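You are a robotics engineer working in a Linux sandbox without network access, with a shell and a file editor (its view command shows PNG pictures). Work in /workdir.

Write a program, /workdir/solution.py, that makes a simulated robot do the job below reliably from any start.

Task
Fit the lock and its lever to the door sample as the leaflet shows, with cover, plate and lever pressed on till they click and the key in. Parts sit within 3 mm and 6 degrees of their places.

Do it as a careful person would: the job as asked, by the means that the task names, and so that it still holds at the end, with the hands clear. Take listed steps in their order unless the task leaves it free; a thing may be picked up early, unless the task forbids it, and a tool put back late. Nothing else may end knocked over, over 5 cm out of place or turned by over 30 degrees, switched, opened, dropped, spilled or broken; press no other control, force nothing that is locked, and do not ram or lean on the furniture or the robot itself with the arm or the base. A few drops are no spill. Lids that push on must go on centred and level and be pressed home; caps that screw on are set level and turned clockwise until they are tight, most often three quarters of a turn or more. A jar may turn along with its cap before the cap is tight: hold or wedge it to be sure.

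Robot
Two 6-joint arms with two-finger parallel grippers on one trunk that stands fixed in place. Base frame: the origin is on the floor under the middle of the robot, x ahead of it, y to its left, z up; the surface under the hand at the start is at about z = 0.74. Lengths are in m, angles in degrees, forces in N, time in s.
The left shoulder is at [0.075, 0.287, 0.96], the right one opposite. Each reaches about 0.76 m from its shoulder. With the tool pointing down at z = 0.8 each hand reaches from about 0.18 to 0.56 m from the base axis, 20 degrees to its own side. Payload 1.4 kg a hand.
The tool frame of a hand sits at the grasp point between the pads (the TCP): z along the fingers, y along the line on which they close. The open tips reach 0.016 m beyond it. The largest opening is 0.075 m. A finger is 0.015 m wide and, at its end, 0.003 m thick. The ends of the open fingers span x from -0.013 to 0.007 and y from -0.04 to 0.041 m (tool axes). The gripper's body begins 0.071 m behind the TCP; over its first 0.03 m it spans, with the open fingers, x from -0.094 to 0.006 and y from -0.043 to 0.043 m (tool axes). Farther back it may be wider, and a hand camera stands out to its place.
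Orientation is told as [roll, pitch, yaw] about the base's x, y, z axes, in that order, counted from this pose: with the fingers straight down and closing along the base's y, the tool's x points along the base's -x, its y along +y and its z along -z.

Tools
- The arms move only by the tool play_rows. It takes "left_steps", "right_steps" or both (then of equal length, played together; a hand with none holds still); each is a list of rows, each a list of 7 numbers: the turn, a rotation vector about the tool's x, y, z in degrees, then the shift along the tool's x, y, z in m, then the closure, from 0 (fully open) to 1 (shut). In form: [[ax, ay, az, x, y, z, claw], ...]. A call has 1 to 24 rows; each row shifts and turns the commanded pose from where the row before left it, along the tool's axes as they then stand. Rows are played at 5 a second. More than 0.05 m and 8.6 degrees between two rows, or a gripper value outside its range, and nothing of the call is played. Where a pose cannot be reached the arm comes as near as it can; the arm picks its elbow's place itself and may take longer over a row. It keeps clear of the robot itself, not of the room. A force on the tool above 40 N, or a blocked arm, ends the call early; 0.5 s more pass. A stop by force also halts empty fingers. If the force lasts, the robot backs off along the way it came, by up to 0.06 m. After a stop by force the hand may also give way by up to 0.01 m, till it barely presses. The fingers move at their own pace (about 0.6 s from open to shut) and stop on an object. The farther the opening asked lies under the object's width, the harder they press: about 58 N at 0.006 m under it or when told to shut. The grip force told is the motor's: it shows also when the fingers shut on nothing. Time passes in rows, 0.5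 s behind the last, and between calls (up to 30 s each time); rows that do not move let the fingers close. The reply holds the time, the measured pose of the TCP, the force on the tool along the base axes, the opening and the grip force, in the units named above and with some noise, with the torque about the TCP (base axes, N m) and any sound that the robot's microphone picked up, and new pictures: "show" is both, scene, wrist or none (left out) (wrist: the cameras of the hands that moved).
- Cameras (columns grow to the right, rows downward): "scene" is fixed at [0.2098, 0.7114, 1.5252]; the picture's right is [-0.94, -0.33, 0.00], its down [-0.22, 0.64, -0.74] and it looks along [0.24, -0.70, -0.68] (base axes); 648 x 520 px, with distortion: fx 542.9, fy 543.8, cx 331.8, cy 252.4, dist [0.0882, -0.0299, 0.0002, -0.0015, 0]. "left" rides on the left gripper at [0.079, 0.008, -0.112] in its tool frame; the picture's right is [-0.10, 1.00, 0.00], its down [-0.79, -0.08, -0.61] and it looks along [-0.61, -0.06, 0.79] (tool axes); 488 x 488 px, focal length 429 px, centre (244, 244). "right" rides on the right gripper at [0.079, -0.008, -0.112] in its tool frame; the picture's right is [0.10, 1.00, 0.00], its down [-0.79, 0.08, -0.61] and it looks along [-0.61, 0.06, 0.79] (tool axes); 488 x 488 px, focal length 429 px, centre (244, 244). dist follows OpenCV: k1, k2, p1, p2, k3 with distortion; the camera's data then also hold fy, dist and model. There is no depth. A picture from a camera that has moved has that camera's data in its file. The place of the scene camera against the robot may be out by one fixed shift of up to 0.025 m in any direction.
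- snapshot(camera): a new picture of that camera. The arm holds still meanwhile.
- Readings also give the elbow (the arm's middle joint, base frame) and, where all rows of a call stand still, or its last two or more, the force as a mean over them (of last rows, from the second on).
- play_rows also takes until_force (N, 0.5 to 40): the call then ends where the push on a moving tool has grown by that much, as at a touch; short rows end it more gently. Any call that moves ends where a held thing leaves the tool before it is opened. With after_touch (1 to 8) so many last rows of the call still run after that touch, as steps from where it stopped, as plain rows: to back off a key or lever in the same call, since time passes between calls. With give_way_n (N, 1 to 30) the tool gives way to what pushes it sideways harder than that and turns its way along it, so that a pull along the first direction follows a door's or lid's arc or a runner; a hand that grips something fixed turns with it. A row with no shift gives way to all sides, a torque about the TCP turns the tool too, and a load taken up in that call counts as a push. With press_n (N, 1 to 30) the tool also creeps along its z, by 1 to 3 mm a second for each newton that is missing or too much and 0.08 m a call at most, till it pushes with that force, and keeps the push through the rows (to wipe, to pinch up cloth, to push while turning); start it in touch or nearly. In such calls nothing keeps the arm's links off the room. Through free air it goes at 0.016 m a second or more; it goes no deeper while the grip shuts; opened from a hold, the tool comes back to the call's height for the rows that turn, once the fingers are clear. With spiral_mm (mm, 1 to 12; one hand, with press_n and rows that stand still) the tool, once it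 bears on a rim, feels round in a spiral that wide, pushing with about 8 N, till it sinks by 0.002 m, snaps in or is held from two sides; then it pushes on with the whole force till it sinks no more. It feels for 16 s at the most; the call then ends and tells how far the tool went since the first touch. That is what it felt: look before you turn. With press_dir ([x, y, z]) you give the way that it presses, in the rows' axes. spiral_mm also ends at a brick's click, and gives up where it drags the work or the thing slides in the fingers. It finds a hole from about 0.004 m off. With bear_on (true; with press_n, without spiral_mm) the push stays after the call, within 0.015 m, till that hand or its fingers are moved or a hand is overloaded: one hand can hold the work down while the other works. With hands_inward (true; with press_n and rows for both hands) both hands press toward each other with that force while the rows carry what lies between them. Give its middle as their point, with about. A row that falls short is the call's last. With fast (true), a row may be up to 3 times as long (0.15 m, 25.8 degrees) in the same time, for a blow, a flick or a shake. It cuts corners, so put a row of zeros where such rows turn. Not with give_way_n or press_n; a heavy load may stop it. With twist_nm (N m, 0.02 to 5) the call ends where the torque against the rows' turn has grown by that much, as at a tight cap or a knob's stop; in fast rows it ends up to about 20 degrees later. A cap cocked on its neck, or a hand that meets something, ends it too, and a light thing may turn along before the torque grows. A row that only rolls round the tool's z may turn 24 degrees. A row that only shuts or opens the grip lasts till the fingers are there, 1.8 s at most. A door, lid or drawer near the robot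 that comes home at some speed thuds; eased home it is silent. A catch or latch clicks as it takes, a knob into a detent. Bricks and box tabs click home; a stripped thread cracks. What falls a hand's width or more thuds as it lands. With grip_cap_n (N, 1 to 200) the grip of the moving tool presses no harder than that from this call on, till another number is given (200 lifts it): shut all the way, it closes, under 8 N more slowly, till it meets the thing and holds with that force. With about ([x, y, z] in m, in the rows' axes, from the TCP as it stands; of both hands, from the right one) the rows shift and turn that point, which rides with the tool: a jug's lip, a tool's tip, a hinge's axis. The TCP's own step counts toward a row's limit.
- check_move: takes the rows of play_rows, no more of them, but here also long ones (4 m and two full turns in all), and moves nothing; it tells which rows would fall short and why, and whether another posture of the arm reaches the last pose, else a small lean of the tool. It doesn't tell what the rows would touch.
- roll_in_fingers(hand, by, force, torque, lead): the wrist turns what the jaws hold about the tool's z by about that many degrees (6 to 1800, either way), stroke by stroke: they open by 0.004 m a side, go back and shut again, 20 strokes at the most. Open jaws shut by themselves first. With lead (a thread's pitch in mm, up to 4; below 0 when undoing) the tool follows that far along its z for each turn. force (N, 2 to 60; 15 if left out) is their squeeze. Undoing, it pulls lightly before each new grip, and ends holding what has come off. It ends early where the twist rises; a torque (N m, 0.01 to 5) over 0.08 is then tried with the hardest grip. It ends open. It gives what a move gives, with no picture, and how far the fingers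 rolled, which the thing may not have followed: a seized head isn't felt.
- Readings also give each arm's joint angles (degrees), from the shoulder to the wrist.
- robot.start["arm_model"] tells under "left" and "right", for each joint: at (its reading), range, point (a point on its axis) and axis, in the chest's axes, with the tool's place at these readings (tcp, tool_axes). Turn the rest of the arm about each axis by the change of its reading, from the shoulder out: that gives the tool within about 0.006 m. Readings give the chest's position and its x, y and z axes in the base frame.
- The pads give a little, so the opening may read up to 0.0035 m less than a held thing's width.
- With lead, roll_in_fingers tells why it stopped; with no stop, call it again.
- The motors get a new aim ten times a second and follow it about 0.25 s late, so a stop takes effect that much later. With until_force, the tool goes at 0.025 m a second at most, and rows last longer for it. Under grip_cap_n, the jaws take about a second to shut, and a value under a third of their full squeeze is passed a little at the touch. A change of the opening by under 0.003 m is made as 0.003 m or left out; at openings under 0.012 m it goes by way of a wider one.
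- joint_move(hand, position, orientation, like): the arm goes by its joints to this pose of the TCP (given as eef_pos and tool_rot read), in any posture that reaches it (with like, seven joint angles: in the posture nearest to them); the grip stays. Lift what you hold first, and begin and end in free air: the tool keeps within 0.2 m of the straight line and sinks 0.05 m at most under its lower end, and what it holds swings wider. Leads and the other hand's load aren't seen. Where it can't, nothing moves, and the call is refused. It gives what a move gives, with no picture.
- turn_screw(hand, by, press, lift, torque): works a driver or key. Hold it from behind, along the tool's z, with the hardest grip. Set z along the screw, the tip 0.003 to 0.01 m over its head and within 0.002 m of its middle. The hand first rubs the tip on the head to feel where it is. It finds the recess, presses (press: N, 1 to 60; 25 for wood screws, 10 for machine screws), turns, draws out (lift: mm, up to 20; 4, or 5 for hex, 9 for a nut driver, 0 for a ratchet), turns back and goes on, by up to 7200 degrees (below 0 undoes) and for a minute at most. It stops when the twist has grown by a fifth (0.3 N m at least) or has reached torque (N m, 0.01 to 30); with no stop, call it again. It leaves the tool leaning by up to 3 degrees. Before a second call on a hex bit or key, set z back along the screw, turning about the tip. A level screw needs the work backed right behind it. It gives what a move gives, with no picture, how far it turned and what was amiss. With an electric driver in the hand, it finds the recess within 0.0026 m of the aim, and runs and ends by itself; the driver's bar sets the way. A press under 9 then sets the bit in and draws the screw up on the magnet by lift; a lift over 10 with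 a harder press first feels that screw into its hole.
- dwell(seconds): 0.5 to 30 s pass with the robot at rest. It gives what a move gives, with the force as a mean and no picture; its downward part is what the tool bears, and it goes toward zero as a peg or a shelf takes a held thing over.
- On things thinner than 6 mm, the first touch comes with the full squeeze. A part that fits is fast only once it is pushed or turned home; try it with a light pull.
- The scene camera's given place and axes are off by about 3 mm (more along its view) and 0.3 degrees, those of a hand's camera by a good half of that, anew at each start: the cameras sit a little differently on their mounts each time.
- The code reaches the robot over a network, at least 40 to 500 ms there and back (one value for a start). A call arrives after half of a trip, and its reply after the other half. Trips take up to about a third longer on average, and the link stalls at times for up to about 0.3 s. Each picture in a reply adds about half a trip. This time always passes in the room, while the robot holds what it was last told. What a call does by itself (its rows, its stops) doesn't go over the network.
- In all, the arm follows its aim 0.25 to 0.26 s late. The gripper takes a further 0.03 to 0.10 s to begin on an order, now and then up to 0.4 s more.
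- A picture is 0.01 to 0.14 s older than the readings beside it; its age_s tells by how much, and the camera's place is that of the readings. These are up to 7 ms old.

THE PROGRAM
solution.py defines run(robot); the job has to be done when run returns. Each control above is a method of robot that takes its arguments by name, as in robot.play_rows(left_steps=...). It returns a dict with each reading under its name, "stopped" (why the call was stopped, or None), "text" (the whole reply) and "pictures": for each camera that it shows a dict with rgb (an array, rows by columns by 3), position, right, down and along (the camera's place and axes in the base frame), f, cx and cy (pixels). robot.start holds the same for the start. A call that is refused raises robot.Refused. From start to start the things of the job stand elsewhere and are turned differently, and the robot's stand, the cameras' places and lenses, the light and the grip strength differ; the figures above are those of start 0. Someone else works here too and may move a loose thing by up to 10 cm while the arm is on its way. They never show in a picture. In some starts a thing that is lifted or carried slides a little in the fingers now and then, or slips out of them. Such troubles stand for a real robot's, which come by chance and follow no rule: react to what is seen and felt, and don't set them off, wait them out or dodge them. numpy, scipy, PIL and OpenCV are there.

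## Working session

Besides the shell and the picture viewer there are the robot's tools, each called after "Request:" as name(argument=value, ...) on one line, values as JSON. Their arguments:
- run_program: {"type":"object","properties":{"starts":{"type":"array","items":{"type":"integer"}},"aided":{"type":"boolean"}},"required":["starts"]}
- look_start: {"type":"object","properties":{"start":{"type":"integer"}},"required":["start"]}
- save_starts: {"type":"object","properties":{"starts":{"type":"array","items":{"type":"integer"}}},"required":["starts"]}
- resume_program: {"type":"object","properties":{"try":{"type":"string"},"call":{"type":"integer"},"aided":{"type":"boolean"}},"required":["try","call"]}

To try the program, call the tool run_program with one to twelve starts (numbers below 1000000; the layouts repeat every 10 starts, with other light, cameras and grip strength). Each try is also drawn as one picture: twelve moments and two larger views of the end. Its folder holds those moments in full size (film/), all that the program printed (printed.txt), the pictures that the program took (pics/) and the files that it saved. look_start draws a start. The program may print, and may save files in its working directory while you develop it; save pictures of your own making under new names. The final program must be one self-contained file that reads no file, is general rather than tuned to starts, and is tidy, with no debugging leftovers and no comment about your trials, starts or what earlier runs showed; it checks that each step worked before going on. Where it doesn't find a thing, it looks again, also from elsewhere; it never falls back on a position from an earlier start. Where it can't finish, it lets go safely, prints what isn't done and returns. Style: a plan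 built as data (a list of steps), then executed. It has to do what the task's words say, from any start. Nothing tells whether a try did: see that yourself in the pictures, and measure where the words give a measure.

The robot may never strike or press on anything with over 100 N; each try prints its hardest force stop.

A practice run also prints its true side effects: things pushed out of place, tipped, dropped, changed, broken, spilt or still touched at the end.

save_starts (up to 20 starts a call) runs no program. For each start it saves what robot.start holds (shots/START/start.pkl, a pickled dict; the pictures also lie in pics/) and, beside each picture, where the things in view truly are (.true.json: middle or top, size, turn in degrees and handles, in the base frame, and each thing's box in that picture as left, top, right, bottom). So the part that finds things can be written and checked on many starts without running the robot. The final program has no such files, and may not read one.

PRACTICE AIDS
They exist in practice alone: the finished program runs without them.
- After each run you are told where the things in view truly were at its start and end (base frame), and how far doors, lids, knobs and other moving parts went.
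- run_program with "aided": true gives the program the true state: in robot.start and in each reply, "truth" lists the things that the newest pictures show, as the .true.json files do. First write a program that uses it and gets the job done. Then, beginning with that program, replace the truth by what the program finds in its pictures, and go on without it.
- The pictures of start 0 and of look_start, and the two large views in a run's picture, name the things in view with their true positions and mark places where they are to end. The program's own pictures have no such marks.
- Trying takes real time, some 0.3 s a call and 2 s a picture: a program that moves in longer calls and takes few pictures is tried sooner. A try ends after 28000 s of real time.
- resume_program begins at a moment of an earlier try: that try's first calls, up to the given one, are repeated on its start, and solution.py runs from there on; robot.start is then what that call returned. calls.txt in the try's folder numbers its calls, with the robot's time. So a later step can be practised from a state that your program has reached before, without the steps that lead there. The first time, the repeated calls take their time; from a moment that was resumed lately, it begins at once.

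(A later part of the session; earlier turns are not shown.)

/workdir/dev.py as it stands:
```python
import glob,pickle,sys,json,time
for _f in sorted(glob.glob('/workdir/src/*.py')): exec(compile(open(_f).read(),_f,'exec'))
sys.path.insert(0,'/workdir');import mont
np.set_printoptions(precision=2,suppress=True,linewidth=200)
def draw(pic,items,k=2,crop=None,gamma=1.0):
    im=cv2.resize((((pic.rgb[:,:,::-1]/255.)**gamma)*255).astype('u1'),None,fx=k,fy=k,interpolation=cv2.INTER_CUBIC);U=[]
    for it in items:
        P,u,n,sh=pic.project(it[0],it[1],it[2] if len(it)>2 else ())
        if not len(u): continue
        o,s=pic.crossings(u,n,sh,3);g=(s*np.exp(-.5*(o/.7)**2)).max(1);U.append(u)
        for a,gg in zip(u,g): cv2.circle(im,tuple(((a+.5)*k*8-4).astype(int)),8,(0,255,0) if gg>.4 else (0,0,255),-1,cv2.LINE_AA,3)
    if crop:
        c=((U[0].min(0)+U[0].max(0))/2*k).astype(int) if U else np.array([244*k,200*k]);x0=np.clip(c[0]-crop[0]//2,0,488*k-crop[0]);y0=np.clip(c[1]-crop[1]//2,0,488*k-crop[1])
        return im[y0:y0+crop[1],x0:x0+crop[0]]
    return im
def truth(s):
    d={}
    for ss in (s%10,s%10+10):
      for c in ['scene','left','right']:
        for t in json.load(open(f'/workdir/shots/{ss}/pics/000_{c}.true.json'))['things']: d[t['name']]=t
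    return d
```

```bash
cd /workdir; ls; wc -l src/*.py; cat harness.py; cat tmp/sol_parts.py; cat resume.txt resume_full.txt
```

```text
__pycache__
dev.py
harness.py
kin.py
mont.py
pics
plot.py
resume.txt
resume_full.txt
runs
shots
solution.py
src
start0
tmp
   85 src/a_geom.py
  144 src/b_shape.py
  199 src/c_models.py
  209 src/d_vision.py
  202 src/e_belief.py
  119 src/f_eyes.py
  234 src/g_arms.py
   87 src/h_parts.py
  106 src/i_search.py
  278 src/j_job.py
 1663 total
# development harness: logging, annotated pictures, checkpoints
import os
np.set_printoptions(precision=2,suppress=True,linewidth=250)
class Dev: job=None;calls=0;last=None;n=0;items=[];t=0
def flush_pic():
    if Dev.last is not None:
        os.makedirs('dbg',exist_ok=True);cv2.imwrite('dbg/%03d.jpg'%Dev.last.n,draw(Dev.last,Dev.items,2,None,0.75),[1,88]);Dev.last=None
def log(*a):
    with open('log.txt','a') as f: print('%5.1f'%Dev.t,*a,file=f)
def note(*w):
    if isinstance(w[0],Picture):
        p,name,fit,s=w;E=Dev.job.eyes
        if Dev.last is not p: flush_pic();Dev.last=p;Dev.items=[]
        if fit.count:
            Dev.items.append((E.shapes.get(name) or E.kinds[name].shape,fit.place,E.blockers(p,name)))
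            d=six_of(inv(E.belief.between(p.camera,name)[0])@fit.place)*np.r_[[1e3]*3,[57.3]*3] if s>=0 else ''
            log('  pic',p.n,p.hand[0],name,fit,'s%.0f'%s,np.round(d,1) if s>=0 else 'NEW')
    else: log(*[np.round(x*np.r_[[1e3]*3,[57.3]*3],1) if isinstance(x,np.ndarray) and x.shape==(6,) else np.round(x,1) if isinstance(x,np.ndarray) else x for x in w])
class Spy:
    def __init__(s,robot): s.r=robot;s.start=robot.start;s.Refused=robot.Refused
    def __getattr__(s,k):
        def call(**kw):
            r=getattr(s.r,k)(**kw);Dev.calls+=1;Dev.t=r.get('time_s',Dev.t)
            extra=[l for l in r['text'].split('\n') if not l.startswith(('time_s','left_','right_','chest','left joints','right joints'))]
            opts={a:b for a,b in kw.items() if not a.endswith('_steps') and a not in('camera','press_dir')}
            if k!='snapshot' and (extra or opts or r['stopped']):
                h='left' if 'left_steps' in kw or kw.get('hand')=='left' else 'right'
                log('CALL',Dev.calls,k,opts,'F',r.get(h+'_force'),' | '.join(extra)[:400])
            if k=='snapshot':
                Dev.n+=1;os.makedirs('raw',exist_ok=True)
            return r
        return call
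_open=Eyes.open_picture
def _op(self,hand,data):
    p=_open(self,hand,data);p.n=Dev.n
    if Dev.last is not None: flush_pic()
    Dev.last=p;Dev.items=[]
    pickle.dump((hand,data,state(Dev.job)),open('raw/%03d.pkl'%p.n,'wb'))
    return p
Eyes.open_picture=_op
def state(job):
    b=dict(job.belief.__dict__);b.pop('chains')
    plain=lambda o:{k:v for k,v in o.__dict__.items() if k not in('eyes','arms','lookout','belief','parts','robot','chains','kinds','shapes','reply')}
    return dict(b=b,shapes={k:(v.__dict__) for k,v in job.eyes.shapes.items()} if False else list(job.eyes.shapes),e=plain(job.eyes),a=plain(job.arms),l=plain(job.lookout),j=plain(job),start=Dev.start,calls=Dev.calls,n=Dev.n)
def restore(S,robot=None):
    class R: start=S['start']
    job=Fitter(R);job.belief.__dict__.update(S['b']);job.eyes.__dict__.update(S['e']);job.arms.__dict__.update(S['a']);job.lookout.__dict__.update(S['l']);job.__dict__.update(S['j'])
    if 'platform' not in S['shapes']: job.belief.put('platform','room',np.eye(4),spread(0,0));job.arms.aim={h:job.belief.q[h].copy() for h in HANDS}
    for k in [k for k in S['shapes'] if k!='platform2']: job.eyes.shapes[k]=job.eyes.kinds[k].shape if k in job.eyes.kinds else globals()[k+'_shape']()
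    Dev.start=S['start'];Dev.job=job
    if robot: job.arms.robot=robot;job.arms.absorb(robot.start);Dev.calls=S['calls'];Dev.n=S['n']
    return job
def checkpoint(job,tag):
    job.arms.absorb(job.arms.robot.dwell(seconds=0.5));S=state(job);S['tag']=tag
    pickle.dump(S,open('ck_%d.pkl'%Dev.calls,'wb'));log('CHECKPOINT',Dev.calls,tag)
def begin(robot):
    spy=Spy(robot)
    if robot.start['time_s']>0:
        me=os.getcwd().split('_start')[-1];f=[l for l in open('/workdir/resume.txt').read().split() if '_start'+me+'/' in l][-1];S=pickle.load(open('/workdir/runs/'+f,'rb'));return restore(S,spy),S['tag']
    Dev.start={k:v for k,v in robot.start.items() if k!='pictures'};Dev.start['pictures']={h:{k:v for k,v in robot.start['pictures'][h].items() if k!='rgb'} for h in HANDS}
    Dev.job=Fitter(spy);return Dev.job,None
exec(open('/workdir/dev.py').read());exec(open('/workdir/harness.py').read())
def run(robot):
  job,tag=begin(robot);A=job.arms;B=job.belief
  names=list(job.parts)
  B.put(tag,'door',job.parts[tag].seat,spread(.4,.5))
  try:
   for name in names[names.index(tag)+1:][:2]:
    part=job.parts[name];c=job.choose(part,B.place(name));h=c.hand;log('PART',name,h,c.cost,c.grip.tool[:3,2]*10,c.grip.width)
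    A.park(HANDS[h=='left'])
    job.take(part,c.hand,c.grip)
    try: job.fit_from_above(part,h,c.goal)
    except Setback as e: log('SETBACK',e);break
    job.press(part,h,c.goal,(4,8,12,16,20,25,30) if part.snap else (2,3));job.off_seat(part,c.goal)
    job.let_go(part,h,c.grip,'door')
    B.put(name,'door',c.goal,spread((.3,.3,3),.5));job.lookout.look(h,name);job.off_seat(part,c.goal)
    checkpoint(job,name)
  finally: flush_pic()
009_start20/ck_40.pkl
009_start21/ck_41.pkl
009_start22/ck_25.pkl
009_start23/ck_26.pkl
009_start24/ck_23.pkl
009_start25/ck_24.pkl
009_start26/ck_23.pkl
009_start27/ck_23.pkl
009_start28/ck_17.pkl
009_start29/ck_17.pkl
009_start20/ck_40.pkl
009_start21/ck_41.pkl
009_start22/ck_25.pkl
009_start23/ck_26.pkl
009_start24/ck_23.pkl
009_start25/ck_24.pkl
009_start26/ck_23.pkl
009_start27/ck_23.pkl
009_start28/ck_17.pkl
009_start29/ck_17.pkl
020_start29/ck_55.pkl
023_start29/ck_91.pkl
025_start29/ck_152.pkl
```

```bash
cd /workdir; cat src/a_geom.py src/b_shape.py src/c_models.py
```

```text
from functools import lru_cache

import numpy as np
import cv2
from scipy.optimize import least_squares
from scipy.spatial import ConvexHull
from scipy.spatial.transform import Rotation

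MM = 0.001
X, Y, Z = np.eye(3)


# ---------------------------------------------------------------- poses

def unit(v):
    v = np.asarray(v, float)
    return v / np.linalg.norm(v, axis=-1, keepdims=True)


def rot(vector):
    """The rotation matrix of a rotation vector in radians."""
    return cv2.Rodrigues(np.asarray(vector, float))[0]


def turn(axis, degrees):
    return rot(np.asarray(axis, float) * np.radians(degrees))


def rotvec(matrix):
    return Rotation.from_matrix(matrix[:3, :3]).as_rotvec()


def pose(place=(0, 0, 0), axes=None):
    result = np.eye(4)
    result[:3, 3] = place
    if axes is not None:
        result[:3, :3] = axes
    return result


def flat(x, y, z, yaw):
    return pose((x, y, z), turn(Z, yaw))


def inv(a):
    return pose(-a[:3, :3].T @ a[:3, 3], a[:3, :3].T)


def carry(a, points):
    return np.asarray(points, float) @ a[:3, :3].T + a[:3, 3]


def nudge(six):
    """The pose of a small shift (first three) and turn (last three)."""
    return pose(six[:3], rot(six[3:6]))


def six_of(a):
    return np.r_[a[:3, 3], rotvec(a)]


def yaw_of(a):
    return np.degrees(np.arctan2(a[1, 0] - a[0, 1], a[0, 0] + a[1, 1]))


def tilt_of(a):
    return np.degrees(np.arccos(np.clip(a[2, 2], -1, 1)))


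def wrap(degrees, period=360.0):
    return (degrees + period / 2) % period - period / 2


def shifted(a, by):
    return pose(a[:3, 3] + by, a[:3, :3])


def about(point, axes):
    """The pose that turns round a point given in millimetres."""
    return pose((np.eye(3) - axes) @ point * MM, axes)


def apart(a, b):
    """The distance and the angle in degrees between two poses."""
    return np.linalg.norm(a[:3, 3] - b[:3, 3]), np.degrees(np.linalg.norm(rotvec(inv(a) @ b)))


# ---------------------------------------------------------------- shapes

class Shape:
    """A rigid thing as sampled edges, round tubes and convex solids. It is built in millimetres.

    An edge sample holds its place, its direction, the normals of the two faces that meet there,
    a shade (1 where the inner side of a hole's rim is to be the darker one) and its rounding.
    """

    def __init__(self):
        self.edges = np.zeros((0, 14))
        self.rounding = 0.0
        self.tubes = []
        self.solids = []
        self.cloud = np.zeros((0, 3))

    def samples(self, places, directions, first, second, shade=0):
        count = len(places)
        columns = [np.broadcast_to(v, (count, 3)) for v in (np.asarray(places) * MM, directions, first, second)]
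        self.edges = np.vstack([self.edges, np.hstack(columns + [np.tile((shade, self.rounding * MM), (count, 1))])])

    def line(self, a, b, first, second=None, step=3.0, shade=0):
        a, b = np.array(a, float), np.array(b, float)
        count = max(2, int(np.linalg.norm(b - a) / step + 0.37))
        share = (np.arange(count) + 0.75) / (count + 0.5)
        self.samples(a + share[:, None] * (b - a), unit(b - a), first, first if second is None else second, shade)

    def arc(self, centre, radius, face, wall=False, span=(0, 360), step=2.0, shade=0):
        count = max(10, int(np.radians(span[1] - span[0]) * radius / step + 0.37))
        angles = np.radians(span[0] + (np.arange(count) + 0.5) / count * (span[1] - span[0]))
        out = np.c_[np.cos(angles), np.sin(angles), 0 * angles]
        self.samples(centre + radius * out, np.cross(Z, out), face, out if wall else face, shade)

    def rim(self, points, face, step=3.0, shade=0, closed=True):
        """The rim of a hole or mark in a face, counter-clockwise as seen from outside."""
        for a, b in list(zip(points, points[1:] + points[:1]))[:None if closed else -1]:
            self.line(a, b, face, step=step, shade=shade)

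    def keyhole(self, centre, radius, half_width, length, shade=1, step=1.5):
        """The rim of a cylinder's profile: a round end at the centre and a blade toward -y."""
        half = np.arcsin(half_width / radius)
        root = -radius * np.cos(half)
        self.arc(centre, radius, Z, span=(np.degrees(half) - 90, 270 - np.degrees(half)), step=step, shade=shade)
        outline = [(-half_width, root, 0), (-half_width, -length, 0), (half_width, -length, 0), (half_width, root, 0)]
        self.rim([np.add(centre, p) for p in outline], Z, step, shade, closed=False)

    def solid(self, points):
        points = np.array(points, float) * MM
        hull = ConvexHull(points)
        self.solids.append(hull.equations[np.unique(hull.equations.round(6), axis=0, return_index=True)[1]])
        ends = points[hull.simplices], points[np.roll(hull.simplices, 1, axis=1)]
        cloud = np.linspace(*ends, 2 + int(np.ptp(points, axis=0).max() / 0.005)).reshape(-1, 3)
        cells = np.unique(np.round(cloud / 0.006).astype(int) @ (1, 1000, 1000000), return_index=True)[1]
        self.cloud = np.vstack([self.cloud, points, cloud[cells]])
        self.low, self.high = self.cloud.min(0), self.cloud.max(0)
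        self.middle, self.radius = (self.low + self.high) / 2, np.linalg.norm(self.high - self.low) / 2

    def block(self, low, high):
        self.solid([(x, y, z) for x in (low[0], high[0]) for y in (low[1], high[1]) for z in (low[2], high[2])])

    def box(self, low, high, step=3.0, without=()):
        """A box with its edges, but for those that border on the faces named, as '-z'."""
        ends = np.array([low, high], float)
        for k in range(3):
            i, j = (k + 1) % 3, (k + 2) % 3
            for u in (0, 1):
                for v in (0, 1):
                    if "-+"[u] + "xyz"[i] in without or "-+"[v] + "xyz"[j] in without:
                        continue
                    a, b = ends.copy()
                    a[i] = b[i] = ends[u, i]
                    a[j] = b[j] = ends[v, j]
                    self.line(a, b, np.eye(3)[i] * (2 * u - 1), np.eye(3)[j] * (2 * v - 1), step)
        self.block(low, high)

    def rod(self, a, b, radius, step=2.0, outline=True):
        a, b = np.array(a, float), np.array(b, float)
        axis = unit(b - a)
        u = unit(np.cross(axis, Y if abs(axis[1]) < 0.9 else X))
        angles = np.arange(20)[:, None] * np.pi / 10
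        ring = radius * (np.cos(angles) * u + np.sin(angles) * np.cross(axis, u))
        self.solid(np.vstack([a + ring, b + ring]))
        if outline:
            count = max(2, int(np.linalg.norm(b - a) / step + 0.37))
            share = (np.arange(count)[:, None] + 0.75) / (count + 0.5)
            self.tubes.append(((a + share * (b - a)) * MM, axis, radius * MM))

    def disc(self, radius, height, rounding=0.0, step=2.5):
        """A disc that hangs below the origin, with a rounded upper edge."""
        self.rounding = rounding
        self.arc((0, 0, 0), radius, Z, wall=True, step=step)
        self.rounding = 0.0
        self.arc((0, 0, -height), radius, -Z, wall=True, step=step)
        self.rod((0, 0, -height), (0, 0, -rounding), radius)

    def seen_from(self, eye):
        """Places, directions and shades of the edges and outlines that face the eye."""
        places, directions, first, second = self.edges[:, :12].reshape(-1, 4, 3).transpose(1, 0, 2)
        sight = unit(eye - places)
        a, b = (sight * first).sum(1)[:, None], (sight * second).sum(1)[:, None]
        normals = np.where(a * b < 0, np.abs(b) * first + np.abs(a) * second, first + 0.35 * second)
        sharp = (first * second).sum(1, keepdims=True) > 0.5
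        places = places + np.where(sharp, 0, self.edges[:, 13:] * (unit(normals) - first - second))
        parts = [np.c_[places, directions, self.edges[:, 12]][np.maximum(a, b)[:, 0] > 0.03]]
        for middles, axis, radius in self.tubes:
            across = eye - middles[0]
            across = across - axis * (across @ axis)
            ratio = radius / np.linalg.norm(across)
            if ratio < 0.9:
                for side in (-1, 1):
                    out = ratio * unit(across) + side * np.sqrt(1 - ratio ** 2) * np.cross(axis, unit(across))
                    parts.append(np.c_[middles + radius * out, np.tile(np.r_[axis, 0], (len(middles), 1))])
        return np.vstack(parts)

    def hides(self, points, eye, grow=-0.15 * MM):
        """Which of the points lie behind or in this shape, as seen from the eye."""
        hidden = np.zeros(len(points), bool)
        for planes in self.solids:
            at_point = points @ planes[:, :3].T + planes[:, 3] - grow
            at_eye = planes[:, :3] @ eye + planes[:, 3] - grow
            with np.errstate(divide="ignore", invalid="ignore"):
                share = at_point / (at_point - at_eye)
            enters = np.where((at_point > 0) & (at_eye <= 0), share, 0).max(1)
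            leaves = np.where((at_point <= 0) & (at_eye > 0), share, 1).min(1)
            hidden |= ~((at_point > 0) & (at_eye > 0)).any(1) & (enters < leaves)
        return hidden

    def distance(self, points, limit):
        """How far the nearest of the points is from this shape, or the limit if that is less."""
        near = points[((points > self.low - limit) & (points < self.high + limit)).all(1)]
        if not len(near):
            return limit
        return min(limit, *((near @ planes[:, :3].T + planes[:, 3]).max(1).min() for planes in self.solids))


def gap(first, first_place, second, second_place, limit=0.03):
    """The room between two shapes, up to a limit; below 0 where they overlap."""
    between = inv(first_place) @ second_place
    if np.linalg.norm(carry(between, second.middle) - first.middle) > first.radius + second.radius + limit:
        return limit
    room = first.distance(carry(between, second.cloud), limit)
    return min(room, second.distance(carry(inv(between), first.cloud), limit))


# ---------------------------------------------------------------- the things of the job
# All share the axes of the door sample: x into the door from its edge, y from the keyhole
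# toward the spindle, z up.

def door_shape():
    """Origin: the middle of the spindle hole in the upper face."""
    s = Shape()
    s.rounding = 0.8
    s.box((-55.2, -170, -39.8), (95, 110, 0), step=6)
    s.arc((0, 0, 0), 7.55, Z, shade=1, step=1.5)
    for x in (-19, 19):
        s.arc((x, 0, 0), 3.4, Z, shade=1, step=1.5)
    s.keyhole((0, -72, 0), 8.9, 5.5, 25.05)
    s.rim([(-55, 88.3, -30.3), (-55, -148.2, -30.3), (-55, -148.2, -9.6), (-55, 88.3, -9.6)], -X, 6)
    return s


def stand_shape():
    """The blocks and the base plate under the door sample, in the door's frame."""
    s = Shape()
    s.block((-60, -192, -66), (99, 133, -58))
    s.block((-55, -169, -58), (94, 110, -40))
    return s


def rest_shape():
    """The lock's rest, in the frame of the lock that lies on it."""
    s = Shape()
    s.block((-47, -120, -31), (25, 60, -7.3))
    return s


def mortise_shape():
    """The mouth of the empty mortise, in the door's frame."""
    s = Shape()
    s.rim([(-51.8, 53, -12.4), (-51.8, 53, -27.5), (-51.8, -113, -27.5), (-51.8, -113, -12.4)],
          -X, 4, shade=1, closed=False)
    return s


def door_with_mortise():
    s = door_shape()
    s.edges = np.vstack([s.edges, mortise_shape().edges])
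    s.solids.pop()
    s.block((-51.8, -169.7, -39.5), (94.7, 109.7, -0.2))
    s.block((-55, -169.7, -9.6), (-51.8, 109.7, -0.2))
    s.block((-55, -169.7, -39.5), (-51.8, 109.7, -30.3))
    return s


def lock_shape():
    """Origin: the middle of the square hole, halfway through the case."""
    s = Shape()
    s.box((-55, -147.5, -9.8), (-52, 87.5, 9.8), step=5)
    s.box((-52, -112.3, -7), (24.7, 52.3, 7), step=4, without=("-x",))
    s.keyhole((0, -72, 7), 8.9, 5.4, 24.9)
    s.arc((0, 0, 7), 10.6, Z)
    s.rim([(-4.2, -4.2, 7), (4.2, -4.2, 7), (4.2, 4.2, 7), (-4.2, 4.2, 7)], Z, 2, shade=1)
    s.rim([(-55.2, -59, -4.5), (-55.2, -94, -4.5), (-55.2, -94, 4.5), (-55.2, -59, 4.5)], -X, 2.5)
    s.block((-66, 9, -6), (-55, 38, 6))
    angles = np.arange(10)[:, None] * np.pi / 5
    out = np.cos(angles) * Y + np.sin(angles) * Z
    for y in (73.7, -133.7):
        s.samples((-55.1, y, 0) + 2.8 * out, np.cross(-X, out), -X, -X, shade=1)
    return s


def holder_shape():
    """Origin: the middle of the upper face."""
    s = Shape()
    s.box((-70, -100, -29.5), (69.5, 99.7, 0), step=5)
    s.keyhole((-40, 25, 0), 9.1, 5.6, 25.2)
    return s


def cylinder_shape():
    """Origin: the mouth of the keyway."""
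    s = Shape()
    outline = [(-5, -6.9), (-5, -21.5), (-2, -24.5), (2, -24.5), (5, -21.5), (5, -6.9)]
    sides = list(zip(outline, outline[1:]))
    normals = [unit((b[1] - a[1], a[0] - b[0], 0)) for a, b in sides]
    for z, face in ((0, Z), (-65.4, -Z)):
        s.arc((0, 0, z), 8.5, face, wall=True, span=(-54, 234), step=1.5)
        for (a, b), normal in zip(sides, normals):
            s.line((*a, z), (*b, z), face, normal, 1.5)
    for corner, first, second in zip(outline, normals[:1] + normals, normals + normals[-1:]):
        s.line((*corner, -65.4), (*corner, 0), first, second, 4)
    s.rod((0, 0, -65.4), (0, 0, 0), 8.5, step=3)
    s.solid([(*corner, z) for corner in outline for z in (0, -65.4)])
    s.rim([(-2.1, -5.3, 0), (2.1, -5.3, 0), (2.1, 5.3, 0), (-2.1, 5.3, 0)], Z, 1.5)
    cam = [(-6.9, -28.8), (-16, -28.8), (-16, -37.6), (-6.9, -37.6)]
    for side in (-1, 1):
        s.rim([(5.05 * side, y, z) for y, z in cam[::side]], side * X, 1.5, shade=1)
    return s


def spindle_shape():
    """Origin: the middle of the upper end."""
    s = Shape()
    s.box((-4, -4, -90.3), (4, 4, -1.7), step=2.5, without=("-z", "+z"))
    for end, shoulder, face in ((0, -1.7, Z), (-92, -90.3, -Z)):
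        for k in range(4):
            out, along = turn(Z, 90 * k)[:, :2].T
            s.line(4 * (out - along) + shoulder * Z, 4 * (out + along) + shoulder * Z, out, unit(out + face), 1.5)
            s.line(2.6 * (out - along) + end * Z, 2.6 * (out + along) + end * Z, face, unit(out + face), 1.5)
    return s


def rose_shape():
    """Origin: the middle of the upper face."""
    s = Shape()
    s.disc(24.9, 7.8)
    s.arc((0, 0, 0), 6.2, Z, step=1.5)
    for x in (-19, 19):
        s.rod((x, 0, -17), (x, 0, -7.8), 3, step=1.2)
    return s


def cover_shape():
    """Origin: the middle of the upper face."""
    s = Shape()
    s.disc(27, 8.9, 1.0)
    s.arc((0, 0, 0), 6.3, Z, shade=1, step=1.3)
    return s


def plate_shape():
    """Origin: the middle of the upper face."""
    s = Shape()
    s.disc(27, 8.9, 1.0)
    s.keyhole((0, 8.1, 0), 9, 5.5, 25.2)
    return s


def lever_shape():
    """Origin: the mouth of the socket."""
    s = Shape()
    s.arc((0, 0, 0), 9.45, -Z, wall=True, step=1.5)
    s.rod((0, 0, 0), (0, 0, 37), 9.45)
    s.rod((14, 0, 50.5), (121, 0, 50.5), 9.45, step=3)
    s.rod((1, 0, 39), (12, 0, 49.5), 9.45, outline=False)
    return s


def key_shape():
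    """Origin: the middle of the head's upper edge."""
    s = Shape()
    s.box((-2.6, -12.3, -22.5), (2.6, 12.3, -0.2), step=1.5)
    s.box((-1.2, -4.5, -54), (1.2, 4.5, -27), step=2, without=("-z", "+z"))
    return s


def finger_shape(opening, tips=True):
    """The fingers and the gripper's body in the tool frame, with edges near the tips."""
    s = Shape()
    for side in (-1, 1):
        def at(x, out, z):
            return x, side * (opening / MM / 2 + out), z
        s.line(at(7.05, 3.05, 13.2), at(7.05, 6.7, -7.3), X, step=1.5)
        s.line(at(7.3, 7.75, -13.3), at(7.3, 15.7, -32.3), X, step=1.5)
        s.line(at(6, 0.6, 16.1), at(6, 2.0, 16.1), X, step=0.5)
        s.line(at(3, 0, 14.45), at(-2, 0, 14.45), -side * Y, step=1.2)
        s.line(at(-9, 0, 10.2), at(-36.2, 1.2, -21.3), -side * Y, step=3)
        waist = [at(-26, 0, -10), at(7, 0, -10), at(-26, 3, -10), at(7, 7.3, -10)]
        if tips:
            s.solid(waist + [at(7, 0, 16), at(-5, 0, 15), at(7, 2.6, 16), at(-5, 2.6, 15)])
        s.solid(waist + [at(7, 22, -47), at(7, 24, -66), at(7, 0, -66), at(-76, 0, -66), at(-76, 24, -66)])
        s.solid([at(x, out, z) for out in (0, 24) for x, z in ((-55, -48), (-94, -60), (-94, -72), (-55, -72))])
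    s.block((-94, -43, -101), (9, 43, -64))
    return s


@lru_cache(maxsize=64)
def hand_shape(opening, tips=True):
    """The gripper with its camera and wrist, in the tool frame."""
    s = finger_shape(opening, tips)
    s.block((-9, -25, -146), (56, 25, -122))
    s.block((56, -32, -146), (102, 32, -97))
    s.rod((-44, 0, -200), (-44, 0, -101), 33, outline=False)
    return s


@lru_cache(maxsize=64)
def forearm_shape():
    """Origin: the wrist's pitch joint; z runs toward the elbow."""
    s = Shape()
    s.rod((0, 0, -35), (0, 0, 250), 40, outline=False)
    return s


@lru_cache(maxsize=1)
def platform_shape():
    """The robot's own platform and post in the base frame, with the margin that the robot keeps."""
    s = Shape()
    s.solid([(x, y, z) for y in (-480, 480) for x, z in ((60, 843), (166, 843), (166, 878), (152, 893), (60, 893))])
    s.block((-80, -50, 900), (20, 50, 1400))
    return s
```

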